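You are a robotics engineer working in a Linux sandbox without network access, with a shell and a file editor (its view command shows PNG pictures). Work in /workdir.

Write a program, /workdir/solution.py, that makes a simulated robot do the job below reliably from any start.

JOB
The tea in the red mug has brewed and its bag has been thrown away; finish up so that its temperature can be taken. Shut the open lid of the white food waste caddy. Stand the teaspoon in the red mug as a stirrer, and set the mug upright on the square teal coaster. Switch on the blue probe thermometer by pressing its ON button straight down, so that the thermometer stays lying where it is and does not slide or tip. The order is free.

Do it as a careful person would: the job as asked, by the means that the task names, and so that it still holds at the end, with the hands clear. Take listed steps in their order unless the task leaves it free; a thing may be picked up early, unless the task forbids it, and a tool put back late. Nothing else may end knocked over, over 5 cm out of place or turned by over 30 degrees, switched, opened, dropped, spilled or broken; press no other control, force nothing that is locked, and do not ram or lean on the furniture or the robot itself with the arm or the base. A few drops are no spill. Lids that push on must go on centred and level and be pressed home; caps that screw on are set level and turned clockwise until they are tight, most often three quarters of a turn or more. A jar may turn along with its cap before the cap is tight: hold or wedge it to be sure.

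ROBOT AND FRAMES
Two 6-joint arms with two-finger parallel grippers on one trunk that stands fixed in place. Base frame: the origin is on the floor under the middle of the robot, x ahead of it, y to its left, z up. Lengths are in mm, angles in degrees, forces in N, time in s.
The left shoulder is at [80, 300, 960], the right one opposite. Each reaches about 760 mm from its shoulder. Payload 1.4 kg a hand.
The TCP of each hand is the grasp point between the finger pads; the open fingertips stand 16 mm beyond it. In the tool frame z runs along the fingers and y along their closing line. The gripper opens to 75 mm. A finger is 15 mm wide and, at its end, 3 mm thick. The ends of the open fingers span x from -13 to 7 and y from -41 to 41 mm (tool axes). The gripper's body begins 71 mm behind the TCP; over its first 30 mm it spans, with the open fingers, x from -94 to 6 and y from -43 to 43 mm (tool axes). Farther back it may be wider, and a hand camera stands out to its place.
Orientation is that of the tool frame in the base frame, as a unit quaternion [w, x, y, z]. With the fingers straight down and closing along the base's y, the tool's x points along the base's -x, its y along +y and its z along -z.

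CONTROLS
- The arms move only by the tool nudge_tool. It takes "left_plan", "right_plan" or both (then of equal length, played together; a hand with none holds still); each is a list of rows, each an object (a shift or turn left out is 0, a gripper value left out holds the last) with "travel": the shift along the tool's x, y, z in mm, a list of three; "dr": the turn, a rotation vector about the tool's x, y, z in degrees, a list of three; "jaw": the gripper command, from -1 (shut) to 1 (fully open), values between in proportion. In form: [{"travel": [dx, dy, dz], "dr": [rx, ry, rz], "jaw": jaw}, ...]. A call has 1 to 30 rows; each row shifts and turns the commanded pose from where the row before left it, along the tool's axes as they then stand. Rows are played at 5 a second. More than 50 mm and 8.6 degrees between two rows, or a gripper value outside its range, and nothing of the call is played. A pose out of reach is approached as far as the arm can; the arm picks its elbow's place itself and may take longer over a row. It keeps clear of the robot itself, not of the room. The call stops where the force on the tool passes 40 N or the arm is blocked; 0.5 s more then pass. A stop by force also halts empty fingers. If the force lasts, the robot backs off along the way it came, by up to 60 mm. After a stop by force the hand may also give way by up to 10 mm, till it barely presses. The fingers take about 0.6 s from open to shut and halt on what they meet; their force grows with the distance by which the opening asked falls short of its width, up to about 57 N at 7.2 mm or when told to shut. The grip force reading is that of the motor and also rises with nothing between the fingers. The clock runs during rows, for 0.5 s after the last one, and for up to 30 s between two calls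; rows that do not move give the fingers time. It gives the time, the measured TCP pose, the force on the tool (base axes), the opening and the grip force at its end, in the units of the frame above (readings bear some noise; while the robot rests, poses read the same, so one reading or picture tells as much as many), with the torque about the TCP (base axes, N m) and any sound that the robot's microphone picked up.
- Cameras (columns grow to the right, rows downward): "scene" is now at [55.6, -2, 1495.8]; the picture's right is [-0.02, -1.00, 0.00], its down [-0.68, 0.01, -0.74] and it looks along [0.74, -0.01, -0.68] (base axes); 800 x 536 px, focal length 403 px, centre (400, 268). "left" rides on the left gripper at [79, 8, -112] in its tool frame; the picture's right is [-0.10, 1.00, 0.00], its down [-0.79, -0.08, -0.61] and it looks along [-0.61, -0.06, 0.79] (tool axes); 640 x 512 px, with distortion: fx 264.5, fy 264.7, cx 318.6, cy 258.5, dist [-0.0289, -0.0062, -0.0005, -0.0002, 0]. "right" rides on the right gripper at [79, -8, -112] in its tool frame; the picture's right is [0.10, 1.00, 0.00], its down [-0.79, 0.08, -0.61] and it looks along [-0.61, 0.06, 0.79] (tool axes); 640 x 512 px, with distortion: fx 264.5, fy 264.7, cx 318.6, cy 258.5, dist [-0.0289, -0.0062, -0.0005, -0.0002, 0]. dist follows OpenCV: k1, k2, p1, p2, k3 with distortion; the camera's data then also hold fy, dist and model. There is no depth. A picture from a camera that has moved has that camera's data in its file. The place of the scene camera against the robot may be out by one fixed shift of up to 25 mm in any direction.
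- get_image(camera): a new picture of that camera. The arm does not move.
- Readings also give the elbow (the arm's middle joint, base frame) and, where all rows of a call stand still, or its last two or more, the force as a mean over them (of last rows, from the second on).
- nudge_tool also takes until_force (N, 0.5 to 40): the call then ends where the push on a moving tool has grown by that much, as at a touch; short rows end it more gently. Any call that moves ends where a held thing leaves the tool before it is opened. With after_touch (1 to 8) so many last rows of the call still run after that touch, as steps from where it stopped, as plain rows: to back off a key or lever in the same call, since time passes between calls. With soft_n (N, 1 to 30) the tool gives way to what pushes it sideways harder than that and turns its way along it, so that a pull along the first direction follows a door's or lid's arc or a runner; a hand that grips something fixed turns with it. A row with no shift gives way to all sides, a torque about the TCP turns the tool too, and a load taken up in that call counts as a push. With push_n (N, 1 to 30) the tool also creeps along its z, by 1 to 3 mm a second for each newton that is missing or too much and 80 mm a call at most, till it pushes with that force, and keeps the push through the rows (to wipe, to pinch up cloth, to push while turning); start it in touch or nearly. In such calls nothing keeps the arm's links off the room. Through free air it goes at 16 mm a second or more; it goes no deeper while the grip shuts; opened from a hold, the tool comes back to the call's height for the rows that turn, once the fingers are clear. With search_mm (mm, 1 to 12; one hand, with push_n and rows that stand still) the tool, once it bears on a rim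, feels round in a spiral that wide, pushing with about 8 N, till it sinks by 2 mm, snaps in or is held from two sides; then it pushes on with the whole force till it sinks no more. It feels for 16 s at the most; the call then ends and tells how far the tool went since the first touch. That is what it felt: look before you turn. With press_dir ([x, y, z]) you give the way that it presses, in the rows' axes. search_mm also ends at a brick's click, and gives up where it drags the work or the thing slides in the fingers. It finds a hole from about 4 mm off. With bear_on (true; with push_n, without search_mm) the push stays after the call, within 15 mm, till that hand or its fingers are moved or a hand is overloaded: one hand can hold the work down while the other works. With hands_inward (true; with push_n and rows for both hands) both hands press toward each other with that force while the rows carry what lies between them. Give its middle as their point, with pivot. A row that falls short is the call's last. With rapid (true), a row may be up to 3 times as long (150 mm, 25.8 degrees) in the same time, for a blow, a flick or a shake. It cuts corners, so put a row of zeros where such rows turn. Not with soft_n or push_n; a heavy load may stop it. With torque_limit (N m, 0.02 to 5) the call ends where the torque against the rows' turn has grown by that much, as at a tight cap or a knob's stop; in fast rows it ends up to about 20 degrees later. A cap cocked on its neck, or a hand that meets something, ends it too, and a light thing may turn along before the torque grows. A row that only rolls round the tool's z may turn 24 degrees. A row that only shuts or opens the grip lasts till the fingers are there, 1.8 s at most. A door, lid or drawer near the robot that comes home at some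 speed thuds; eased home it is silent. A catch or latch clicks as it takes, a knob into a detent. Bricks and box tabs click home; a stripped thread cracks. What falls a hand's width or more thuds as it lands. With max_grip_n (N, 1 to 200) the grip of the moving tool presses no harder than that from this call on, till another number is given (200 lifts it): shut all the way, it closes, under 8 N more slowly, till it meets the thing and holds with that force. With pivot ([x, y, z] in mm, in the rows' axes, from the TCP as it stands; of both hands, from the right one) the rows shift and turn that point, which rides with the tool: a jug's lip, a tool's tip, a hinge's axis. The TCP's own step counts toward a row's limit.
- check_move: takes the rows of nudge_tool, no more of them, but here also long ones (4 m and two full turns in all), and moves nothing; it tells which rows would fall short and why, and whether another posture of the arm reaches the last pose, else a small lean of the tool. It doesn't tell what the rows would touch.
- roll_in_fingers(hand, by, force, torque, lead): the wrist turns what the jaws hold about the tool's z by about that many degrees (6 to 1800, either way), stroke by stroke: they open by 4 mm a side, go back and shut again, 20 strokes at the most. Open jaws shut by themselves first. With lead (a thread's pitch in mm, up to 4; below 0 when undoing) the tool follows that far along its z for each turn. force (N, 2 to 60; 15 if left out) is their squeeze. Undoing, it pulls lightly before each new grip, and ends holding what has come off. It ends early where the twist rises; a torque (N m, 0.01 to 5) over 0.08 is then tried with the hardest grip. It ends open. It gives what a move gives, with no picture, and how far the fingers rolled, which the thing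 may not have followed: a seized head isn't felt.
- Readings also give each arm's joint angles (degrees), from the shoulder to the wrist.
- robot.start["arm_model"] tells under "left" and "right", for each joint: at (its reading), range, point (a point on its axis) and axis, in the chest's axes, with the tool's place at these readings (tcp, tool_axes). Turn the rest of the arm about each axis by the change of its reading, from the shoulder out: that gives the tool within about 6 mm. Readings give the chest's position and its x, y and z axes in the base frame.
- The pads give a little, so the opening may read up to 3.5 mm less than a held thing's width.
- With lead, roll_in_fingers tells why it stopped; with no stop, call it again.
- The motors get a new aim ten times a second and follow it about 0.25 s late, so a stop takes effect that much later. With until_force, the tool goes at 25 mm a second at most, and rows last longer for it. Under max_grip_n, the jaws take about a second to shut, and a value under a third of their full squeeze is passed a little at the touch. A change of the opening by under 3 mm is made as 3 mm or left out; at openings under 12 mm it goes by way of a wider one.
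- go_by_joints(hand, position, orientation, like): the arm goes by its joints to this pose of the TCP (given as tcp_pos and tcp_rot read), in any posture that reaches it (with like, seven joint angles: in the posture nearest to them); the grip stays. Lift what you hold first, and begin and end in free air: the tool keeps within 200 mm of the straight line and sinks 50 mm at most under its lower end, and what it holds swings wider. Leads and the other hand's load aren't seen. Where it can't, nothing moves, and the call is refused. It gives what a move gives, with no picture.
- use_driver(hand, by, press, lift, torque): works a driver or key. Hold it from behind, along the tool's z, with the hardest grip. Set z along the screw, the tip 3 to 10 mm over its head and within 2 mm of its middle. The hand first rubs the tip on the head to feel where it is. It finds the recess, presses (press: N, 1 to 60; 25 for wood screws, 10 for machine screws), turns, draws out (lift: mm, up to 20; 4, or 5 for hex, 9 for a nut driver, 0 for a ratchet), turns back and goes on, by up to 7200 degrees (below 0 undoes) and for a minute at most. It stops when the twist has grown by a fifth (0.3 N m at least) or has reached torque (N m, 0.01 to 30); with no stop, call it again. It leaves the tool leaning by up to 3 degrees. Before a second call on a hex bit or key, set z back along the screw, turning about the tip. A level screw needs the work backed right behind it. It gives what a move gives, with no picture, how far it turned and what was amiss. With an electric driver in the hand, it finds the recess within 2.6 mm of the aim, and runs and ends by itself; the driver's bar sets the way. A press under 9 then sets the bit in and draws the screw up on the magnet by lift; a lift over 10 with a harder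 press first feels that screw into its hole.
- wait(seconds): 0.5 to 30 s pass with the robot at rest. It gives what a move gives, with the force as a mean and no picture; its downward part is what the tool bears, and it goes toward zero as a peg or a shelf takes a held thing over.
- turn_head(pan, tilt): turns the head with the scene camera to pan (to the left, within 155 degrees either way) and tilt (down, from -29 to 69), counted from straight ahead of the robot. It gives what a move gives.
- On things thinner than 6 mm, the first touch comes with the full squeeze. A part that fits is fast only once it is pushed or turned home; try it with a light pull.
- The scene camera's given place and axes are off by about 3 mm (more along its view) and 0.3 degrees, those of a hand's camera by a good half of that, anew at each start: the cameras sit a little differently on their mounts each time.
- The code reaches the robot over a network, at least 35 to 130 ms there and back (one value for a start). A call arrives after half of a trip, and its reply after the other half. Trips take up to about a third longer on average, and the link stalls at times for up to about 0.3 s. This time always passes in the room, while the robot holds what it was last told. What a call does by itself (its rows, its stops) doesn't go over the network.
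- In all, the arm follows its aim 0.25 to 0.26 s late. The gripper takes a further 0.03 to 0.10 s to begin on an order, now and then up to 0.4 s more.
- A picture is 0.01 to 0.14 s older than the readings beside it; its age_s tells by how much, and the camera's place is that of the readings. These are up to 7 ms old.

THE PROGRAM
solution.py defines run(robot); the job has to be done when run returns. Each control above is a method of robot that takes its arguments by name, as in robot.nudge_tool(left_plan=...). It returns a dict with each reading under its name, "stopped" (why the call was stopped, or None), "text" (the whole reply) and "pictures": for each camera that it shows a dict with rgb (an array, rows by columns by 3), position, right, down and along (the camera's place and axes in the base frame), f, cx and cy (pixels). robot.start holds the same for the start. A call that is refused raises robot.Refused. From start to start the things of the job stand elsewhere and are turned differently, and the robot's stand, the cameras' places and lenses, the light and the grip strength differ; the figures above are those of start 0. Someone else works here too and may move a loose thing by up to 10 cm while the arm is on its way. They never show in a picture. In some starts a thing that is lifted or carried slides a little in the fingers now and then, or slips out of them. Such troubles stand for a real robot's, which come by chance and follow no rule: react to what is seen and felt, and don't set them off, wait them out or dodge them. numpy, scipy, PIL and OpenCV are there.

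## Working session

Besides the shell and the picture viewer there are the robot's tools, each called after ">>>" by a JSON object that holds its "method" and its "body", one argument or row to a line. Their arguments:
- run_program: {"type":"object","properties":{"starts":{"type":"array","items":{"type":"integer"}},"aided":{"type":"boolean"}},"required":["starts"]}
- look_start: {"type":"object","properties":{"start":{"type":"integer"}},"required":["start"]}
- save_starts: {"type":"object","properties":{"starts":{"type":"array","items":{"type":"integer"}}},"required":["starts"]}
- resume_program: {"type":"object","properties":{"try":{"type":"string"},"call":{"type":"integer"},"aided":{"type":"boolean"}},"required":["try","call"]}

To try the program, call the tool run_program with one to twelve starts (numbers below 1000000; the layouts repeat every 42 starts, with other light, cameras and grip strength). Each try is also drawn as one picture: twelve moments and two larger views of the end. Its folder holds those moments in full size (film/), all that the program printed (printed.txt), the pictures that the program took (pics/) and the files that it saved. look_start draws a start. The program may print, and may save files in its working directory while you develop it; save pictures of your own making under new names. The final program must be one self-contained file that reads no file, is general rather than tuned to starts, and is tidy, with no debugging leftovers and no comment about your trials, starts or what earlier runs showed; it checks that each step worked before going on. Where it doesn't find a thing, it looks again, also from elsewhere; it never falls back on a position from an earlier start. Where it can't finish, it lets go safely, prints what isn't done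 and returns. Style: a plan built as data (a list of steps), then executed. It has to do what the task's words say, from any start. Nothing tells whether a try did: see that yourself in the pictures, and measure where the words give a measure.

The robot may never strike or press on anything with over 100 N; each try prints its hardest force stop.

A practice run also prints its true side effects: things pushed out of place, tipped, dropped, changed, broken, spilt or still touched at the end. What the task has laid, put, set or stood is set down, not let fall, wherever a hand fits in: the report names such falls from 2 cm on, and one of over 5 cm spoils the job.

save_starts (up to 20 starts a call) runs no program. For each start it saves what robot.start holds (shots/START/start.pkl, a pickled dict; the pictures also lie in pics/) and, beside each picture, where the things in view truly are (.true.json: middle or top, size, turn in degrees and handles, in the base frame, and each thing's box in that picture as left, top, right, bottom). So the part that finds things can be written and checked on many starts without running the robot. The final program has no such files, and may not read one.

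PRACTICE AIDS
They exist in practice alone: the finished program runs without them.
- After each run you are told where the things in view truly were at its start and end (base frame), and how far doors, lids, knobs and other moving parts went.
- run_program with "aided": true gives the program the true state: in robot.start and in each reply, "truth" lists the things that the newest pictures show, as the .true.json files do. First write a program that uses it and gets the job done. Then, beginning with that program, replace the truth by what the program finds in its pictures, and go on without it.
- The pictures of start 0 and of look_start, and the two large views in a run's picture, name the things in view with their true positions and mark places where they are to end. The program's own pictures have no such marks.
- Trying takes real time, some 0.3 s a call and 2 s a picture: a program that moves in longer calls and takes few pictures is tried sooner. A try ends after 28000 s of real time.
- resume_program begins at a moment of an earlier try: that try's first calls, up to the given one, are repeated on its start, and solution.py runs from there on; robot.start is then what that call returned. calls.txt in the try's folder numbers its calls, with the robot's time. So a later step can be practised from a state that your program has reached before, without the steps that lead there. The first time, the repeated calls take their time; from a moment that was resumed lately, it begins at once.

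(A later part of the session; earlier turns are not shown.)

```bash
cd /workdir && cat src/50*.py src/60*.py
```

```text
# ---------------------------------------------------------------- one arm

STIFFNESS = np.array([80.0, 80.0, 80.0, 10.0, 10.0, 10.0])
FRICTION = np.array([0.2, 0.55, 0.4, 0.3, 0.3, 0.28])
FINGER_BALLS = 10


def gripper_outline(opening):
    """Convex pieces of the gripper, as corner points in the tool's axes."""
    half = opening / 2
    finger = np.array([[7, 0, 16], [-13, 0, 16], [7, 4, 16], [-13, 4, 16], [7, 0, -30], [7, 12, -30],
                       [-8, 0, -71], [-8, 28, -71], [-80, 0, -71], [-80, 28, -71]], float) + [0, half, 0]
    reach = max(48, half + 28)
    return [finger, finger * [1, -1, 1], box([-94, -reach, -90], [-2, reach, -68]),
            box([-80, -45, -200], [-8, 45, -90])]


def fingertip(rot):
    """The way from the TCP to the lowest point of the fingertips, for tool axes."""
    tips = Pose(np.zeros(3), rot).carry([[7, 0, 14], [2, 0, 16], [-5, 0, 15]])
    return np.take_along_axis(tips, tips[..., 2:].argmin(axis=-2)[..., None], axis=-2)[..., 0, :]


class Hand:
    """One arm. Its poses are the read ones, turned by the joints' measured zero errors."""

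    def __init__(self, robot, side):
        self.robot, self.side = robot, side
        self.sign = 1 if side == "left" else -1
        self.linkage = Linkage(robot.start["arm_model"][side], np.array(robot.start["chest position"]))
        self.errors, self.offset, self.heard = np.zeros(6), np.zeros(3), ""
        self.take(robot.start)
        self.mount = self.pose().undone() @ View(robot.start["pictures"][side]).pose
        self.aim, self.force = self.here, np.zeros(3)
        self.load, self.slipped, self.way_out = None, False, None

    def take(self, reply):
        """Keeps a reply's readings."""
        w, x, y, z = reply[f"{self.side}_tcp_rot"]
        read = Pose(np.array(reply[f"{self.side}_tcp_pos"]), Rotation.from_quat([x, y, z, w]).as_matrix())
        self.here, self.opening = self.linkage.angles(read), reply[f"{self.side}_grip_width"]
        self.heard += str(reply.get("heard", ""))

    def pose(self, angles=None):
        """The tool's true pose, now or at the given joint angles."""
        return self.linkage.pose((self.here if angles is None else angles) + self.errors) + -self.offset

    def angles(self, pose):
        return self.linkage.angles(pose + self.offset) - self.errors

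    def balls(self, angles, opening):
        """Middles and radii of balls that cover the fingers, the hand with its camera, and the arm."""
        finger = np.array([[1, 2, 8, 9], [-3, 4, -12, 14], [-10, 7, -34, 20], [-22, 10, -55, 26], [-58, 10, -58, 20]])
        finger = finger + [0, opening / 2, 0, 0]
        body = [[-18, 26, -86, 25], [-18, -26, -86, 25], [-70, 26, -86, 25], [-70, -26, -86, 25], [-44, 0, -125, 42],
                [86, self.mount.pos[1], -121, 23], [52, 0, -126, 16], [18, 0, -132, 16]]
        tool = np.vstack([finger, finger * [1, -1, 1, 1], body])
        shares = [[0, 0, 0, 1], [0, 0, 1, 0], [0, .25, .75, 0], [0, .5, .5, 0], [0, .75, .25, 0], [0, 1, 0, 0],
                  [.3, .7, 0, 0], [.6, .4, 0, 0]]
        arm = shares @ self.linkage.joints(angles)
        return (np.concatenate([self.pose(angles).carry(tool[:, :3]), arm], axis=-2),
                np.r_[tool[:, 3], 45, 48, 42, 42, 45, 55, 50, 50])

    def calibrate(self, sightings):
        """Fits the zero errors to pairs of joint angles and the tool's axes seen there; gives the misfit."""
        angles, seen = (np.array(part) for part in zip(*sightings))
        joints, spread = [0, 3, 4, 5], np.array([0.7, 2.0, 2.0, 5.0])

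        def misses(x):
            rot = self.linkage.pose(angles + np.bincount(joints, x, 6)).rot
            return np.r_[to_vector(rot @ inverse(seen)).ravel(), 0.2 * x / spread]

        fit = least_squares(misses, np.zeros(4), loss="soft_l1", f_scale=0.3)
        self.errors = np.bincount(joints, fit.x, 6)
        # The read place is about right in the middle of the workspace.
        middle = self.linkage.angles(Pose(np.array([480, 200 * self.sign, 950]), aimed(-15 * self.sign, 20)))
        self.offset = self.linkage.pose(middle + self.errors).pos - self.linkage.pose(middle).pos
        return np.sort(norm(fit.fun[:-4].reshape(-1, 3)))

    def look(self):
        """A picture from this hand's camera, with its pose corrected and the gripper masked."""
        view = View(self.robot.get_image(camera=self.side)["pictures"][self.side])
        self.here = self.linkage.angles(view.pose @ self.mount.undone())
        view.pose = self.pose() @ self.mount
        for piece in gripper_outline(self.opening):
            view.hide(self.pose().carry(piece), margin=4)
        return view

    def give(self, angles, force):
        """How far the soft joints' aim must lead them for the tool to exert a force."""
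        return np.degrees(apply(self.linkage.levers(angles), force) / STIFFNESS)

    def send(self, rows):
        for i in range(0, len(rows), 30):
            try:
                reply = self.robot.nudge_tool(**{f"{self.side}_plan": rows[i:i + 30]})
                why = reply["stopped"] or next((key for key in reply if "as far as" in key), None)
            except self.robot.Refused as refusal:
                reply, why = self.robot.wait(seconds=0.5), refusal
            self.take(reply)
            if why:
                self.aim, self.force = self.here, np.zeros(3)
                self.slipped = self.load is not None and "left the tool" in str(why)
                raise Trouble(f"the {self.side} arm was stopped ({why})")

    def play(self, aims):
        """Sends joint aims as rows."""
        aims = self.linkage.within_limits(aims)
        pos, rot = self.linkage.pose(np.vstack([self.aim, aims]))
        rows = []
        for i in range(len(aims)):
            shift, twist, axes = pos[i + 1] - pos[i], to_vector(rot[i].T @ rot[i + 1]), rot[i]
            count = int(max(norm(shift) / 48, norm(twist) / 8.4)) + 1
            for _ in range(count):
                rows.append({"travel": (axes.T @ shift / count).tolist(), "dr": (twist / count).tolist()})
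                axes = axes @ from_vector(twist / count)
        self.aim = aims[-1]
        self.send(rows + [{"travel": [0, 0, 0]}])

    def follow(self, path, force=None, trim=False):
        """Goes through joint angles, a row each, leading the joints by their friction and load.

        A lead beyond friction fades on the way, unless the move is a small trim."""
        force = self.force if force is None else force
        lead = self.aim - self.here - self.give(self.here, self.force)
        drag = np.clip(lead, -FRICTION, FRICTION)
        rest, last, aims = lead - drag, self.here, []
        for i, angles in enumerate(path):
            share = (i + 1) / len(path)
            drag = drag + (0.6 if trim else 1) * (np.clip(drag + 4 * (angles - last), -FRICTION, FRICTION) - drag)
            give = self.give(angles, self.force + share * (force - self.force))
            aims.append(angles + give + drag + rest * (1 if trim else 1 - share))
            last = angles
        self.force = force
        self.play(np.array(aims))

    def go(self, pose, step=20.0, force=None):
        """Goes straight to a pose."""
        path = self.angles(straight(self.pose(), pose, step))
        if self.linkage.slack(path[-1]) < -3:
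            raise Trouble(f"a pose is out of the {self.side} arm's reach")
        self.follow(path, force)

    def settle(self, pose, within=1.2, tries=5):
        """Takes out what the soft joints left between the tool and a pose; gives what remains."""
        for _ in range(tries):
            now = self.pose()
            if max(norm(pose.pos - now.pos), norm(to_vector(pose.rot @ now.rot.T))) < within:
                break
            self.follow([self.here + 0.8 * (self.angles(pose) - self.here)], trim=True)
        return norm(pose.pos - self.pose().pos)

    def exert(self, force, rows=2):
        """Changes the force that the tool exerts where it stands."""
        change, self.force = self.give(self.here, force - self.force), force
        self.play(self.aim + np.outer(np.arange(1, rows + 1) / rows, change))

    def set_jaws(self, opening):
        if abs(opening - self.opening) > 2:
            self.send([{"jaw": opening / 37.5 - 1}] * 3)
        return self.opening

    def leave(self):
        """Stops pressing and backs out of the thing that it works at."""
        way, self.way_out = self.way_out, None
        if way is not None:
            if self.force.any():
                self.exert(np.zeros(3), rows=3)
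            self.follow(self.angles(straight(self.pose(), self.pose() + way, 8)))


# ---------------------------------------------------------------- keeping clear

def curve(controls, share):
    """Points on cubic curves, given by four control points each."""
    rest = 1 - share
    return np.hstack([rest ** 3, 3 * rest ** 2 * share, 3 * rest * share ** 2, share ** 3]) @ controls


def detours(start, end, spread, dice):
    """Batches of control points from start to end: the straight way first, then ever wider bends."""
    line = start + np.linspace(0, 1, 4)[:, None] * (end - start)
    yield line[None]
    for scale in (0.4, 1.0, 1.0, 1.6, 2.2):
        bend = dice.normal(size=(120, 1, len(start))) + 0.6 * dice.normal(size=(120, 4, len(start)))
        yield line + scale * bend * spread * np.array([0, 1, 1, 0])[:, None]


class Space:
    """What stands in the arms' way, and ways around it."""

    def __init__(self):
        makers = make_mug, make_caddy, make_lid, make_coaster, make_thermometer, make_spoon
        self.things = {thing.name: thing for thing in (make() for make in makers)}
        self.room, self.front = [], None
        self.dice = np.random.default_rng(0)

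    def known(self, but=()):
        return [t for t in self.things.values() if t.pose is not None and t.name not in but]

    def room_for(self, thing, poses, but=()):
        """The gap that a thing would leave to the other things, in each of its poses."""
        middles = poses.carry(thing.balls[:, :3])
        gaps = [(other.gap(middles) - thing.balls[:, 3]).min(axis=-1) for other in self.known([thing.name, *but])]
        return np.min(gaps + [np.full(middles.shape[:-2], 200.0)], axis=0)

    def clearance(self, hand, angles, opening=None, touching=(), but=(), load=None):
        """The gap that an arm and its load leave, at each set of angles; the fingers may be touching things."""
        middles, radii = hand.balls(angles, hand.opening if opening is None else opening)
        gaps = [np.maximum(middles[..., 0] - 380, middles[..., 1] * hand.sign + 300) - radii]
        if load or hand.load:
            thing, hold = load or hand.load
            but, poses = [thing.name, *but], hand.pose(angles) @ hold
            gaps.append(self.room_for(thing, poses, touching)[..., None])
            if "worktop" not in touching:
                gaps.append(poses.carry(thing.balls[:, :3])[..., 2] - thing.balls[:, 3] - WORKTOP)
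        for thing in self.known(but) + self.room:
            first = FINGER_BALLS if thing.name in touching else 0
            gaps.append(thing.gap(middles[..., first:, :]) - radii[first:])
        return np.concatenate(gaps, axis=-1).min(axis=-1)

    def strain(self, hand, tools, **options):
        """How awkward each pose of the tool is; infinite where the arm cannot take it."""
        angles = hand.angles(tools)
        slack = hand.linkage.slack(angles)
        gap = np.zeros(slack.shape)
        gap[slack > 2] = self.clearance(hand, angles[slack > 2], **options)
        return np.where(gap > 5, 3 / np.maximum(slack, 2) + 8 / np.maximum(gap, 5), np.inf)

    def tightness(self, hand, paths, margin, **options):
        """By how much each path of joint angles comes too near to things; its ends may be near."""
        gaps, places = self.clearance(hand, paths, **options), hand.pose(paths).pos
        allowed = [gaps[:, [i]] - 4 + 0.1 * norm(places - places[:, [i]]) for i in (0, -1)]
        return (np.minimum(np.minimum(*allowed), margin) - gaps).max(axis=1)

    def travel(self, hand, goal, margin=25):
        """Takes an arm through free air to a pose."""
        share, end = np.linspace(0, 1, 30)[:, None], hand.angles(goal)
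        if hand.linkage.slack(end) < -2:
            raise Trouble(f"a pose is out of the {hand.side} arm's reach")
        for controls in detours(hand.here, end, np.array([20, 20, 30, 30, 20, 25]), self.dice):
            controls[:, 1:3] = hand.linkage.within_limits(controls[:, 1:3])
            paths = curve(controls, share)
            length = norm(np.diff(hand.pose(paths).pos, axis=1)).sum(axis=1)
            sweep = np.abs(np.diff(paths, axis=1)).max(axis=2).sum(axis=1)
            rows = np.where(self.tightness(hand, paths, margin) <= 0, np.maximum(length / 24, sweep / 4.5), np.inf)
            if np.isfinite(rows.min()):
                return hand.follow(curve(controls[rows.argmin()], eased(rows.min())))
        raise Trouble(f"no free way for the {hand.side} arm")

    def level_way(self, hand, load, start, end, lifted):
        """Joint angles, a row each, that take a load upright and low between two poses; None if there is no way.

        The way leads around things if it can, and else in an arch over the flat ones."""
        def arm_at(controls, share):
            x, y, z, yaw = np.moveaxis(curve(controls, share), -1, 0)
            return hand.angles(lying(x, y, yaw, z) @ load[1].undone())

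        share, turned = np.linspace(0, 1, 24)[:, None], wrap(end.yaw - start.yaw)
        for arch, twist in zip(*grid([0, 30] if lifted else [0], [turned, turned - 360 * np.sign(turned)])):
            ends = np.r_[start.pos, start.yaw], np.r_[end.pos, start.yaw + twist]
            for controls in detours(*ends, [50, 50, 0, 12], self.dice):
                controls[:, 1:3, 2] += arch
                paths, places = arm_at(controls, share), curve(controls, share)
                slack = hand.linkage.slack(paths)
                fits = slack.min(axis=1) > min(slack[0, 0], slack[0, -1], 2) - 3
                fits &= places[..., 0].min(axis=1) > min(self.front + 60, start.pos[0], end.pos[0]) - 1
                fits[fits] = self.tightness(hand, paths[fits], 14, opening=10, load=load,
                                            touching=["worktop", "coaster"] if lifted else ["worktop"]) <= 0
                if fits.any():
                    rows = np.where(fits, norm(np.diff(places * [1, 1, 1, 3], axis=1)).sum(axis=1) / 12, np.inf)
                    return arm_at(controls[rows.argmin()], eased(rows.min() + 1))
        return None

    def vantage(self, hands, points, distance, steep=55, avoid=()):
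        """The hand and the tool's pose that best show some points, from another side than the places to avoid."""
        middle, best = points.mean(axis=0), (np.inf, None, None)
        for hand in hands:
            swing, pitch, roll, away = grid(range(-60, 61, 15), range(-10, 95, 10), range(-60, 61, 30),
                                            distance * np.array([0.85, 1, 1.2, 1.45, 1.8]))
            rot = aimed(bearing(middle - hand.linkage.base) + swing, pitch, roll)
            sight = apply(rot, [-0.2, 0, 0.98])
            eye = middle - away[:, None] * sight
            tool = Pose(eye - apply(rot, hand.mount.pos), rot)
            angles = hand.angles(tool)
            local = (points - eye[:, None]) @ (rot @ hand.mount.rot)
            across, down = local[..., 0] / local[..., 2], local[..., 1] / local[..., 2]
            cost = 6 * ((np.abs(across) > 1) | (down < -0.88) | (down > -0.17)).mean(axis=1)
            cost += away / distance + np.abs(np.degrees(np.arcsin(-sight[:, 2])) - steep) / 30
            cost += (np.abs(swing) + np.abs(roll)) / 150 + 0.2 * (hand.sign * middle[1] < 0)
            for place in avoid:
                cost += 5 * np.maximum(1 - np.abs(wrap(bearing(eye - middle) - bearing(place - middle))) / 50, 0)
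            usable = np.flatnonzero(hand.linkage.slack(angles) > 6)
            usable = usable[self.clearance(hand, angles[usable]) > 35]
            line = middle + np.linspace(0.3, 1, 8)[:, None] * (eye[usable, None] - middle)
            for thing in self.known():
                cost[usable] += 3 * (thing.gap(line).min(axis=1) < 15) * (thing.gap(middle) > 5)
            if len(usable) and cost[usable].min() < best[0]:
                best = cost[usable].min(), hand, tool.pick(usable[cost[usable].argmin()])
        if best[1] is None:
            raise Trouble("no place to look from")
        return best[1:]
```

```bash
cd /workdir && cat src/70*.py src/80*.py
```

```text
# ---------------------------------------------------------------- keeping track of the things

# From how far, and how steeply from above, a hand's camera sees each thing best.
VANTAGES = {"mug": (260, 58), "caddy": (360, 25), "coaster": (230, 55), "thermometer": (220, 65), "spoon": (210, 70)}
# Poses of the left tool (x, y, z, heading, pitch, roll) that overlook the worktop from its front edge.
LOOKOUTS = [(400, 270, 1080, -15, 45, 0), (400, 270, 1080, -25, 55, 45), (400, 270, 1080, -5, 35, -45),
            (380, 160, 1100, -30, 30, 0), (380, 160, 1100, -20, 50, -40), (380, 160, 1100, -35, 40, 40)]
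PARKED = (260, 440, 1060, 35, 20, 0)
RAISED = (300, 300, 1030, 0, 15, 0)


def posture(hand, x, y, z, heading, pitch, roll):
    """A pose given for the left tool, mirrored for the right."""
    return Pose(vectors(x, y * hand.sign, z), aimed(heading * hand.sign, pitch, roll * hand.sign))


def apart(one, other):
    return norm((one.pos - other.pos)[..., :2])


class Kitchen(Space):
    """The robot with what it knows of the work, which it keeps up by looking."""

    def __init__(self, robot):
        super().__init__()
        self.robot, self.hands = robot, [Hand(robot, "left"), Hand(robot, "right")]
        self.scene_shift, self.lookouts, self.doubted = np.zeros(3), {}, {name: [] for name in self.things}
        self.lid_angle, self.spoon_found, self.stirred, self.switched_on = LID_OPEN, False, False, False
        self.witness, self.glimpsed, self.setbacks, self.shortfall = {}, {}, 0, 0

    def expect_stirrer(self, stirred):
        """Notes whether the spoon should be standing in the mug, where its handle then needs room."""
        self.stirred = stirred
        self.things["mug"].blocks = make_mug().blocks + [STIRRER_ROOM] * stirred
        if stirred:
            self.things["spoon"].pose = None

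    def park(self, but=None):
        for hand in self.hands:
            if hand is not but and norm(hand.pose().pos - posture(hand, *PARKED).pos) > 50:
                self.travel(hand, posture(hand, *PARKED))

    def reach(self, hand, pose):
        self.park(but=hand)
        self.travel(hand, pose)

    def scene(self):
        """A picture from the head, with its place corrected and the arms masked."""
        view = View(self.robot.get_image(camera="scene")["pictures"]["scene"])
        view.pose += self.scene_shift
        for hand in self.hands:
            for middle, radius in zip(*hand.balls(hand.here, hand.opening)):
                view.hide(middle + 1.1 * radius * unit(box([-1] * 3, [1] * 3)), margin=3)
        return view

    def others(self, name):
        return self.known(but=[name, "lid"] if name == "caddy" else [name])

    def spot(self, view, name, turns=None):
        """A thing's pose in a picture, or None. It is sought first where it was."""
        thing, others, fits = self.things[name], self.others(name), []
        if thing.pose is not None:
            near = refine(view, thing, others, turns or HUNTS[name][0], 20)
            if near.support > LEAST_SUPPORT + 0.14:
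                return near.pose
            fits.append(Fix(near.pose, near.support + 0.08))
        caddy = self.things["caddy"].pose
        for pose, support in hunt(view, thing, others):
            on_drainer = name == "spoon" and caddy is not None and pose.pos[1] > caddy.pos[1] + 150
            if pose.pos[0] > self.front + 4 and not on_drainer:
                fits.append(Fix(pose, support - 0.25 * any(apart(pose, place) < 25 for place in self.doubted[name])))
        fix = best_fit(fits)
        return fix.pose if fix.support > LEAST_SUPPORT else None

    def grounded(self, name, pose, way):
        """A thing's pose, shifted along a way until it rests on what it stands on."""
        coaster = self.things["coaster"].pose
        raised = name == "mug" and coaster is not None and apart(pose, coaster) < 45
        x, y, z = pose.pos - way * (pose.pos[2] - WORKTOP - COASTER_HEIGHT * raised) / way[2]
        return lying(x, y, pose.yaw, z)

    def note(self, name, pose, view, hand=None):
        """Keeps a thing's pose. What it floats or sinks by is an error of the hand's height or of the depth."""
        self.things[name].pose = self.grounded(name, pose, UP if hand else pose.pos - view.pose.pos)
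        self.witness[name] = hand
        if hand:
            hand.offset = hand.offset + pose.pos - self.things[name].pose.pos
        if name == "caddy":
            self.things["lid"].pose = self.things[name].pose @ lid_pose(self.lid_angle)

    def glance(self, view, names):
        """Notes those things that a picture shows at a new place; gives the names of those it doesn't show."""
        missing = []
        for name in names:
            known, pose = self.things[name].pose, self.spot(view, name)
            if pose is None:
                missing.append(name)
                continue
            seen = self.grounded(name, pose, pose.pos - view.pose.pos)
            steady = name in self.glimpsed and apart(seen, self.glimpsed[name]) < 9
            if known is None or apart(seen, known) > (26 if steady else 12):
                self.note(name, pose, view)
            self.glimpsed[name] = seen
        return missing

    def views(self):
        """Pictures of the worktop from one place after another."""
        self.park()
        yield self.scene()
        for hand, lookout in ((hand, lookout) for lookout in LOOKOUTS[3:] for hand in self.hands):
            self.reach(hand, posture(hand, *lookout))
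            yield hand.look()

    def overview(self, *needed):
        """Looks where the things stand, from elsewhere too until the needed ones are found."""
        names = [name for name in VANTAGES if name in needed or name != "spoon" or not self.stirred]
        for view in self.views():
            names = [name for name in self.glance(view, names) if name in needed]
            if not names:
                return
        self.doubted.update({name: [] for name in names})
        raise Trouble(f"cannot find the {' and the '.join(names)}")

    def inspect(self, name, avoid=()):
        """Measures a thing from near by, away from the places to avoid; gives the picture."""
        tried = list(avoid)
        for _ in range(3):
            before = self.things[name].pose
            points = np.vstack([self.things[part].corners() for part in {name, "lid" if name == "caddy" else name}])
            hand, tool = self.vantage(self.hands, points, *VANTAGES[name], avoid=tried)
            self.reach(hand, tool)
            view = hand.look()
            pose = self.spot(view, name)
            if pose is None:
                tried.append(view.pose.pos)
                self.overview(name)
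                continue
            self.note(name, pose, view, hand)
            view.pose = hand.pose() @ hand.mount
            if apart(pose, before) < 30:
                return view
        self.doubted[name].append(before)
        raise Trouble(f"cannot get a close view of the {name}")

    def find_handle(self, view):
        """Looks at the mug from more sides until it is clear where its handle points."""
        mug, yaws, places, scores = self.things["mug"], np.arange(0, 360, 4), [], 0
        while True:
            places.append(view.pose.pos)
            scores = scores + handle_scores(view, mug, self.others("mug"), yaws)
            yaw = yaws[scores.argmax()]
            if len(places) == 3 or scores.max() > scores[np.abs(wrap(yaws - yaw)) > 20].max() + 8:
                break
            view = self.inspect("mug", avoid=places)
        mug.pose = Pose(mug.pose.pos, turn(2, yaw))

    def track(self, hand, name):
        """Corrects a thing's pose from where the hand stands, and makes sure that it has stayed."""
        view, before = hand.look(), self.things[name].pose
        pose = self.spot(view, name, turns=(-6, 0, 6))
        if pose is None or apart(pose, before) > 26 or abs(wrap(pose.yaw - before.yaw)) > 20:
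            raise Trouble(f"the {name} is not where it was")
        self.note(name, Pose(pose.pos, before.rot) if name == "mug" else pose, view, hand)

    def confirm(self, hand, name):
        """Has a hand measure a thing for itself, as the two arms' measures differ a little."""
        if self.witness[name] is not hand:
            self.reach(*self.vantage([hand], self.things[name].corners(), *VANTAGES[name]))
            self.track(hand, name)

    def calibrate(self, hand):
        """Measures an arm's zero errors by the room's plumb and level edges."""
        hand.go(posture(hand, *RAISED), step=30)
        sightings, views = [], []
        for lookout in LOOKOUTS:
            hand.go(posture(hand, *lookout), step=30)
            view = hand.look()
            views.append((hand.here, view))
            twist, support = room_turn(view)
            if support > 8:
                sightings.append((hand.here, from_vector(twist) @ hand.pose().rot))
            if len(sightings) >= 3 and hand.calibrate(sightings)[2] < 0.7:
                self.lookouts[hand] = views
                break
        hand.go(posture(hand, *PARKED), step=30)

    def align(self, scene):
        """Fits a shift for each camera so that all agree on where the things stand."""
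        views = [(2, scene)]
        for camera, hand in enumerate(self.hands):
            for angles, view in self.lookouts[hand]:
                view.pose = hand.pose(angles) @ hand.mount
                views.append((camera, view))
        things, sightings = self.known(but=["lid", "spoon"]), []
        for camera, view in views:
            for index, thing in enumerate(things):
                fix = refine(view, thing, self.others(thing.name), HUNTS[thing.name][0], 36)
                sight = fix.pose.pos - view.pose.pos
                if fix.support > LEAST_SUPPORT + 0.1:
                    weight = (np.eye(3) - 0.8 * np.outer(unit(sight), unit(sight))) / (0.004 * norm(sight))
                    sightings.append((camera, index, fix.pose.pos, weight))
        if not sightings:
            raise Trouble("the cameras see nothing to agree on")
        camera, index, seen, weight = (np.array(part) for part in zip(*sightings))

        def misses(x):
            shifts, places = x[:9].reshape(3, 3), vectors(*x[9:].reshape(2, -1), WORKTOP)
            return np.r_[apply(weight, seen + shifts[camera] - places[index]).ravel(), (shifts.T / [6, 6, 15]).ravel()]

        first = np.r_[np.zeros(9), np.array([thing.pose.pos[:2] for thing in things]).T.ravel()]
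        shifts = least_squares(misses, first, loss="soft_l1").x[:9].reshape(3, 3)
        for hand, shift in zip(self.hands, shifts):
            hand.offset = hand.offset - shift
        self.scene_shift = self.scene_shift + shifts[2]


# ---------------------------------------------------------------- picking and placing

# The tool's pose and its way out are in the thing's axes. A grasp that doesn't lift only slides the thing along.
Grasp = namedtuple("Grasp", "tool way_out opening cost lifts")
# How a thing is handled: the force that bears it, the press on the worktop while the fingers shut,
# its height in carrying, and how far it may shift and turn in the fingers.
Handling = namedtuple("Handling", "grasps weight press height play")
# The entry leads from the place to where the thing comes in from. A final move ends at a goal.
Move = namedtuple("Move", "hand grasp place entry final")


def mug_handling():
    """The mug is pinched by its wall, from over the rim, or along the upper bar of its handle."""
    grasps = []
    for pitch, short in ((30, 0), (40, 0), (50, 0), (58, 0), (66, 0), (66, 1), (73, 1)):
        slope = np.tan(np.radians(pitch))
        depth = min((35 - 5 * short) / slope, 28)
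        past, aside = (-4, 29) if short else (min(depth * slope / 2, 10), 34)
        for heading, side in zip(*grid(range(0, 360, 15), (-90, 90))):
            rot, ahead = aimed(heading, pitch), along(heading)
            tip = aside * along(heading + side) + past * ahead + (MUG_HEIGHT - depth) * UP
            if abs(wrap(heading + side)) > 45:
                grasps.append(Grasp(Pose(tip - fingertip(rot), rot), (depth + 24) * UP - 24 * ahead, 32 + 4 * short,
                                    ((pitch - 45) / 20) ** 2 + 3 * short, pitch < 60))
    for pitch, height in ((52, 66), (59, 68), (66, 71), (72, 72)):
        rot = aimed(180, pitch)
        grasps.append(Grasp(Pose(vectors(45, 0, height) - 16 * rot[:, 2], rot), -50 * rot[:, 2], 40,
                            2 + abs(pitch - 66) / 14, True))
    return Handling(grasps, MUG_WEIGHT, 0.0, 18, [6, 6, 5, 4, 4, 10])


def spoon_handling():
    """The spoon is pinched by the edges of its handle; only its raised neck allows the fingers a cant."""
    grasps = []
    for spot, cant in ((-46, 0), (-28, 0), (-8, 0), (-8, -12), (-8, 12)):
        for heading, pitch in zip(*grid((0, 180), (-35, -28, -20, -10, 0, 10, 20, 30, 40))):
            rot = turn(0, cant) @ aimed(heading, pitch)
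            grasps.append(Grasp(Pose(vectors(spot, 0, 0) - fingertip(rot), rot), -32 * rot[:, 2], 30,
                                (pitch / 35) ** 2 + abs(cant) / 10, True))
    return Handling(grasps, 0.0, 2.5, 28, [6, 1, 4, 2, 6, 2])


def resting_places(kitchen, thing):
    """Poses on the free middle of the worktop, where a thing can be put down for a new grip."""
    x, y, yaw = grid(kitchen.front + np.array([45, 85, 130, 180, 230, 280]), range(-210, 211, 60), range(0, 360, 20))
    places = lying(x, y, yaw)
    inside = (places.carry(thing.balls[:, :3])[..., 0] - thing.balls[:, 3]).min(axis=1) > kitchen.front + 22
    inside &= y < kitchen.things["caddy"].pose.pos[1] + 90
    return places.pick(inside & (kitchen.room_for(thing, places) > 28))


def grasp_costs(kitchen, thing, grasps, places, entries):
    """The cost of each hand's grasps (columns) at each place (rows); an entry is where the thing comes in from."""
    places = Pose(places.pos[:, None], places.rot[:, None])
    tools = places @ joined([grasp.tool for grasp in grasps])
    ways_out = apply(places.rot, [grasp.way_out for grasp in grasps])
    ways_in = entries[:, None] * np.array([[grasp.lifts] for grasp in grasps])
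    options = dict(opening=grasps[0].opening, touching=["worktop"], but=[thing.name])
    return np.hstack([sum(kitchen.strain(hand, tools + shift, **options) for shift in (0, ways_out, ways_in))
                      + [grasp.cost for grasp in grasps] for hand in kitchen.hands])


def first_move(kitchen, thing, handling, goals, entries):
    """Plans up to three moves that get a thing to one of the goals; gives the first of them, or None."""
    grasps, lift = handling.grasps, handling.height * UP
    rests = resting_places(kitchen, thing)
    lifts = np.tile([grasp.lifts for grasp in grasps], 2)
    here = grasp_costs(kitchen, thing, grasps, joined([thing.pose]), lift[None])[0]
    there = np.where(lifts, grasp_costs(kitchen, thing, grasps, goals, entries), np.inf)
    final = np.isfinite(here + there).any()
    if final:
        places, totals = goals, here + there
    else:
        places, entries = rests, np.tile(lift, (len(rests.pos), 1))
        between = grasp_costs(kitchen, thing, grasps, rests, entries)
        onward, left = np.where(lifts, between, np.inf), np.full(len(rests.pos), np.inf)
        for _ in range(2):
            by_grasp = np.vstack([there, onward + left[:, None]]).min(axis=0)
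            left = (onward + by_grasp).min(axis=1) + 8
        totals = here + between + left[:, None] + apart(rests, thing.pose)[:, None] / np.where(lifts, 200, 30)
    totals = totals + kitchen.setbacks * kitchen.dice.random(totals.shape[1])
    for row, column in zip(*np.unravel_index(np.argsort(totals, axis=None)[:60], totals.shape)):
        hand, grasp, place = kitchen.hands[column // len(grasps)], grasps[column % len(grasps)], places.pick(row)
        entry, start = entries[row] * grasp.lifts, thing.pose + lift * grasp.lifts
        if np.isfinite(totals[row, column]) and (place.tilt > 40 or kitchen.level_way(
                hand, (thing, grasp.tool.undone()), start, place + entry, grasp.lifts) is not None):
            return Move(hand, grasp, place, entry, final)
    return None


def check_hold(hand, handling):
    """Makes sure that the thing is still in the fingers, and measures how it sits there."""
    thing, hold = hand.load
    thing.pose = hand.pose() @ hold
    if hand.opening < 2.5:
        hand.slipped = True
        raise Trouble(f"the {thing.name} slipped out of the fingers")
    view = hand.look()
    if contour(view, thing).share < 0.5:
        return

    def fit(swing, slide, reaches=(20, 14, 9, 6, 3, 2)):
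        guess = thing.at(hand.pose() @ Pose(vectors(slide, 0, 0), turn(1, swing)) @ hold)
        return snap(view, guess, [], handling.play, reaches, Pose(hand.pose().pos, guess.pose.rot))

    def merit(fix):
        return fix.support - (norm(fix.pose.pos - thing.pose.pos) + norm(to_vector(fix.pose.rot @ thing.pose.rot.T))) / 130

    fix = max(fit(0, 0, (6, 4, 3, 2)), *map(fit, *grid((0, -12, 12, -24, 24), (0, -10, 10))), key=merit)
    if fix.support > LEAST_SUPPORT:
        thing.pose = fix.pose
        hand.load = thing, hand.pose().undone() @ fix.pose


def allow_for_slide(hand, grasp, places):
    """Makes up for the thing's turn in the fingers only so far as the arm then still reaches the places."""
    thing, hold = hand.load
    slide = to_vector(grasp.tool.rot @ hold.rot)
    holds = [Pose(hold.pos, grasp.tool.rot.T @ from_vector(share * slide)) for share in (1, 0.75, 0.5, 0.25, 0)]
    hand.load = thing, max(holds, key=lambda one: min(0.0, *hand.linkage.slack(hand.angles(places @ one.undone()))))


def pick_up(kitchen, hand, thing, handling, grasp):
    hand.set_jaws(grasp.opening)
    hover = thing.pose @ (grasp.tool + grasp.way_out)
    kitchen.reach(hand, hover)
    hand.settle(hover, within=3)
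    kitchen.track(hand, thing.name)
    tool, hand.way_out = thing.pose @ grasp.tool, apply(thing.pose.rot, grasp.way_out)
    near = tool + (0.2 if handling.press else 0.75) * hand.way_out
    hand.go(near, step=6)
    hand.settle(near)
    hand.go(tool, step=5)
    if handling.press:
        hand.exert(-handling.press * UP)
    elif hand.settle(tool, within=2, tries=3) > 7:
        raise Trouble(f"the fingers do not get around the {thing.name}")
    if not 3 < hand.set_jaws(0) < 17:
        hand.set_jaws(grasp.opening)
        raise Trouble(f"the fingers did not get hold of the {thing.name}")
    hand.load = thing, grasp.tool.undone()
    hand.exert(handling.weight * UP * (1 if grasp.lifts else 0.45), rows=4)
    if grasp.lifts:
        hand.go(tool + handling.height * UP, step=5)
        hand.settle(tool + handling.height * UP, within=3, tries=3)
    check_hold(hand, handling)


def bring(kitchen, hand, pose, lifted):
    """Takes the held thing to a pose."""
    start = hand.pose() @ hand.load[1]
    if max(start.tilt, pose.tilt) > 40:
        kitchen.travel(hand, pose @ hand.load[1].undone())
    else:
        way = kitchen.level_way(hand, hand.load, start, pose, lifted)
        if way is None:
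            raise Trouble(f"no free way to carry the {hand.load[0].name}")
        hand.follow(way)


def set_down(hand, place, entry, grasp):
    """Lowers the held thing until it is borne, opens and backs out."""
    allow_for_slide(hand, grasp, joined([place, place + entry]))
    tool = place @ hand.load[1].undone()
    hand.go(tool + entry, step=6)
    hand.settle(tool + entry, within=2, tries=3)
    hand.go(tool + -2 * UP, step=5)
    hand.exert(np.zeros(3), rows=4)
    let_go(hand, grasp.opening, apply(place.rot, grasp.way_out) + 0.4 * entry)


def let_go(hand, opening, way_out):
    thing, hold = hand.load
    thing.pose, hand.load, hand.slipped, hand.way_out = hand.pose() @ hold, None, False, way_out
    hand.set_jaws(opening)
    hand.leave()
    if thing.pose.tilt < 40:
        thing.pose = lying(*thing.pose.pos[:2], thing.pose.yaw)


def make_move(kitchen, thing, handling, move, target):
    """Takes a thing to its place. If something goes wrong on the way, it is put back."""
    if move is None:
        raise Trouble(f"no grasp takes the {thing.name} where it has to go")
    hand, grasp, place, entry, final = move
    if final:
        planned = target.pose
        kitchen.confirm(hand, target.name)
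        place += target.pose.pos - planned.pos
    origin, aimed_at, lift = thing.pose, target.pose, handling.height * UP * grasp.lifts
    try:
        pick_up(kitchen, hand, thing, handling, grasp)
        allow_for_slide(hand, grasp, joined([hand.pose() @ grasp.tool.undone(), place + entry]))
        bring(kitchen, hand, place + entry, grasp.lifts)
        check_hold(hand, handling)
        kitchen.glance(kitchen.scene(), [target.name])
        if final and target.pose is not aimed_at:
            raise Trouble(f"the {target.name} is not where it was")
    except Trouble:
        if hand.load and not hand.slipped:
            bring(kitchen, hand, origin + lift, grasp.lifts)
            set_down(hand, origin, lift, grasp)
        raise
    set_down(hand, place, entry, grasp)
```

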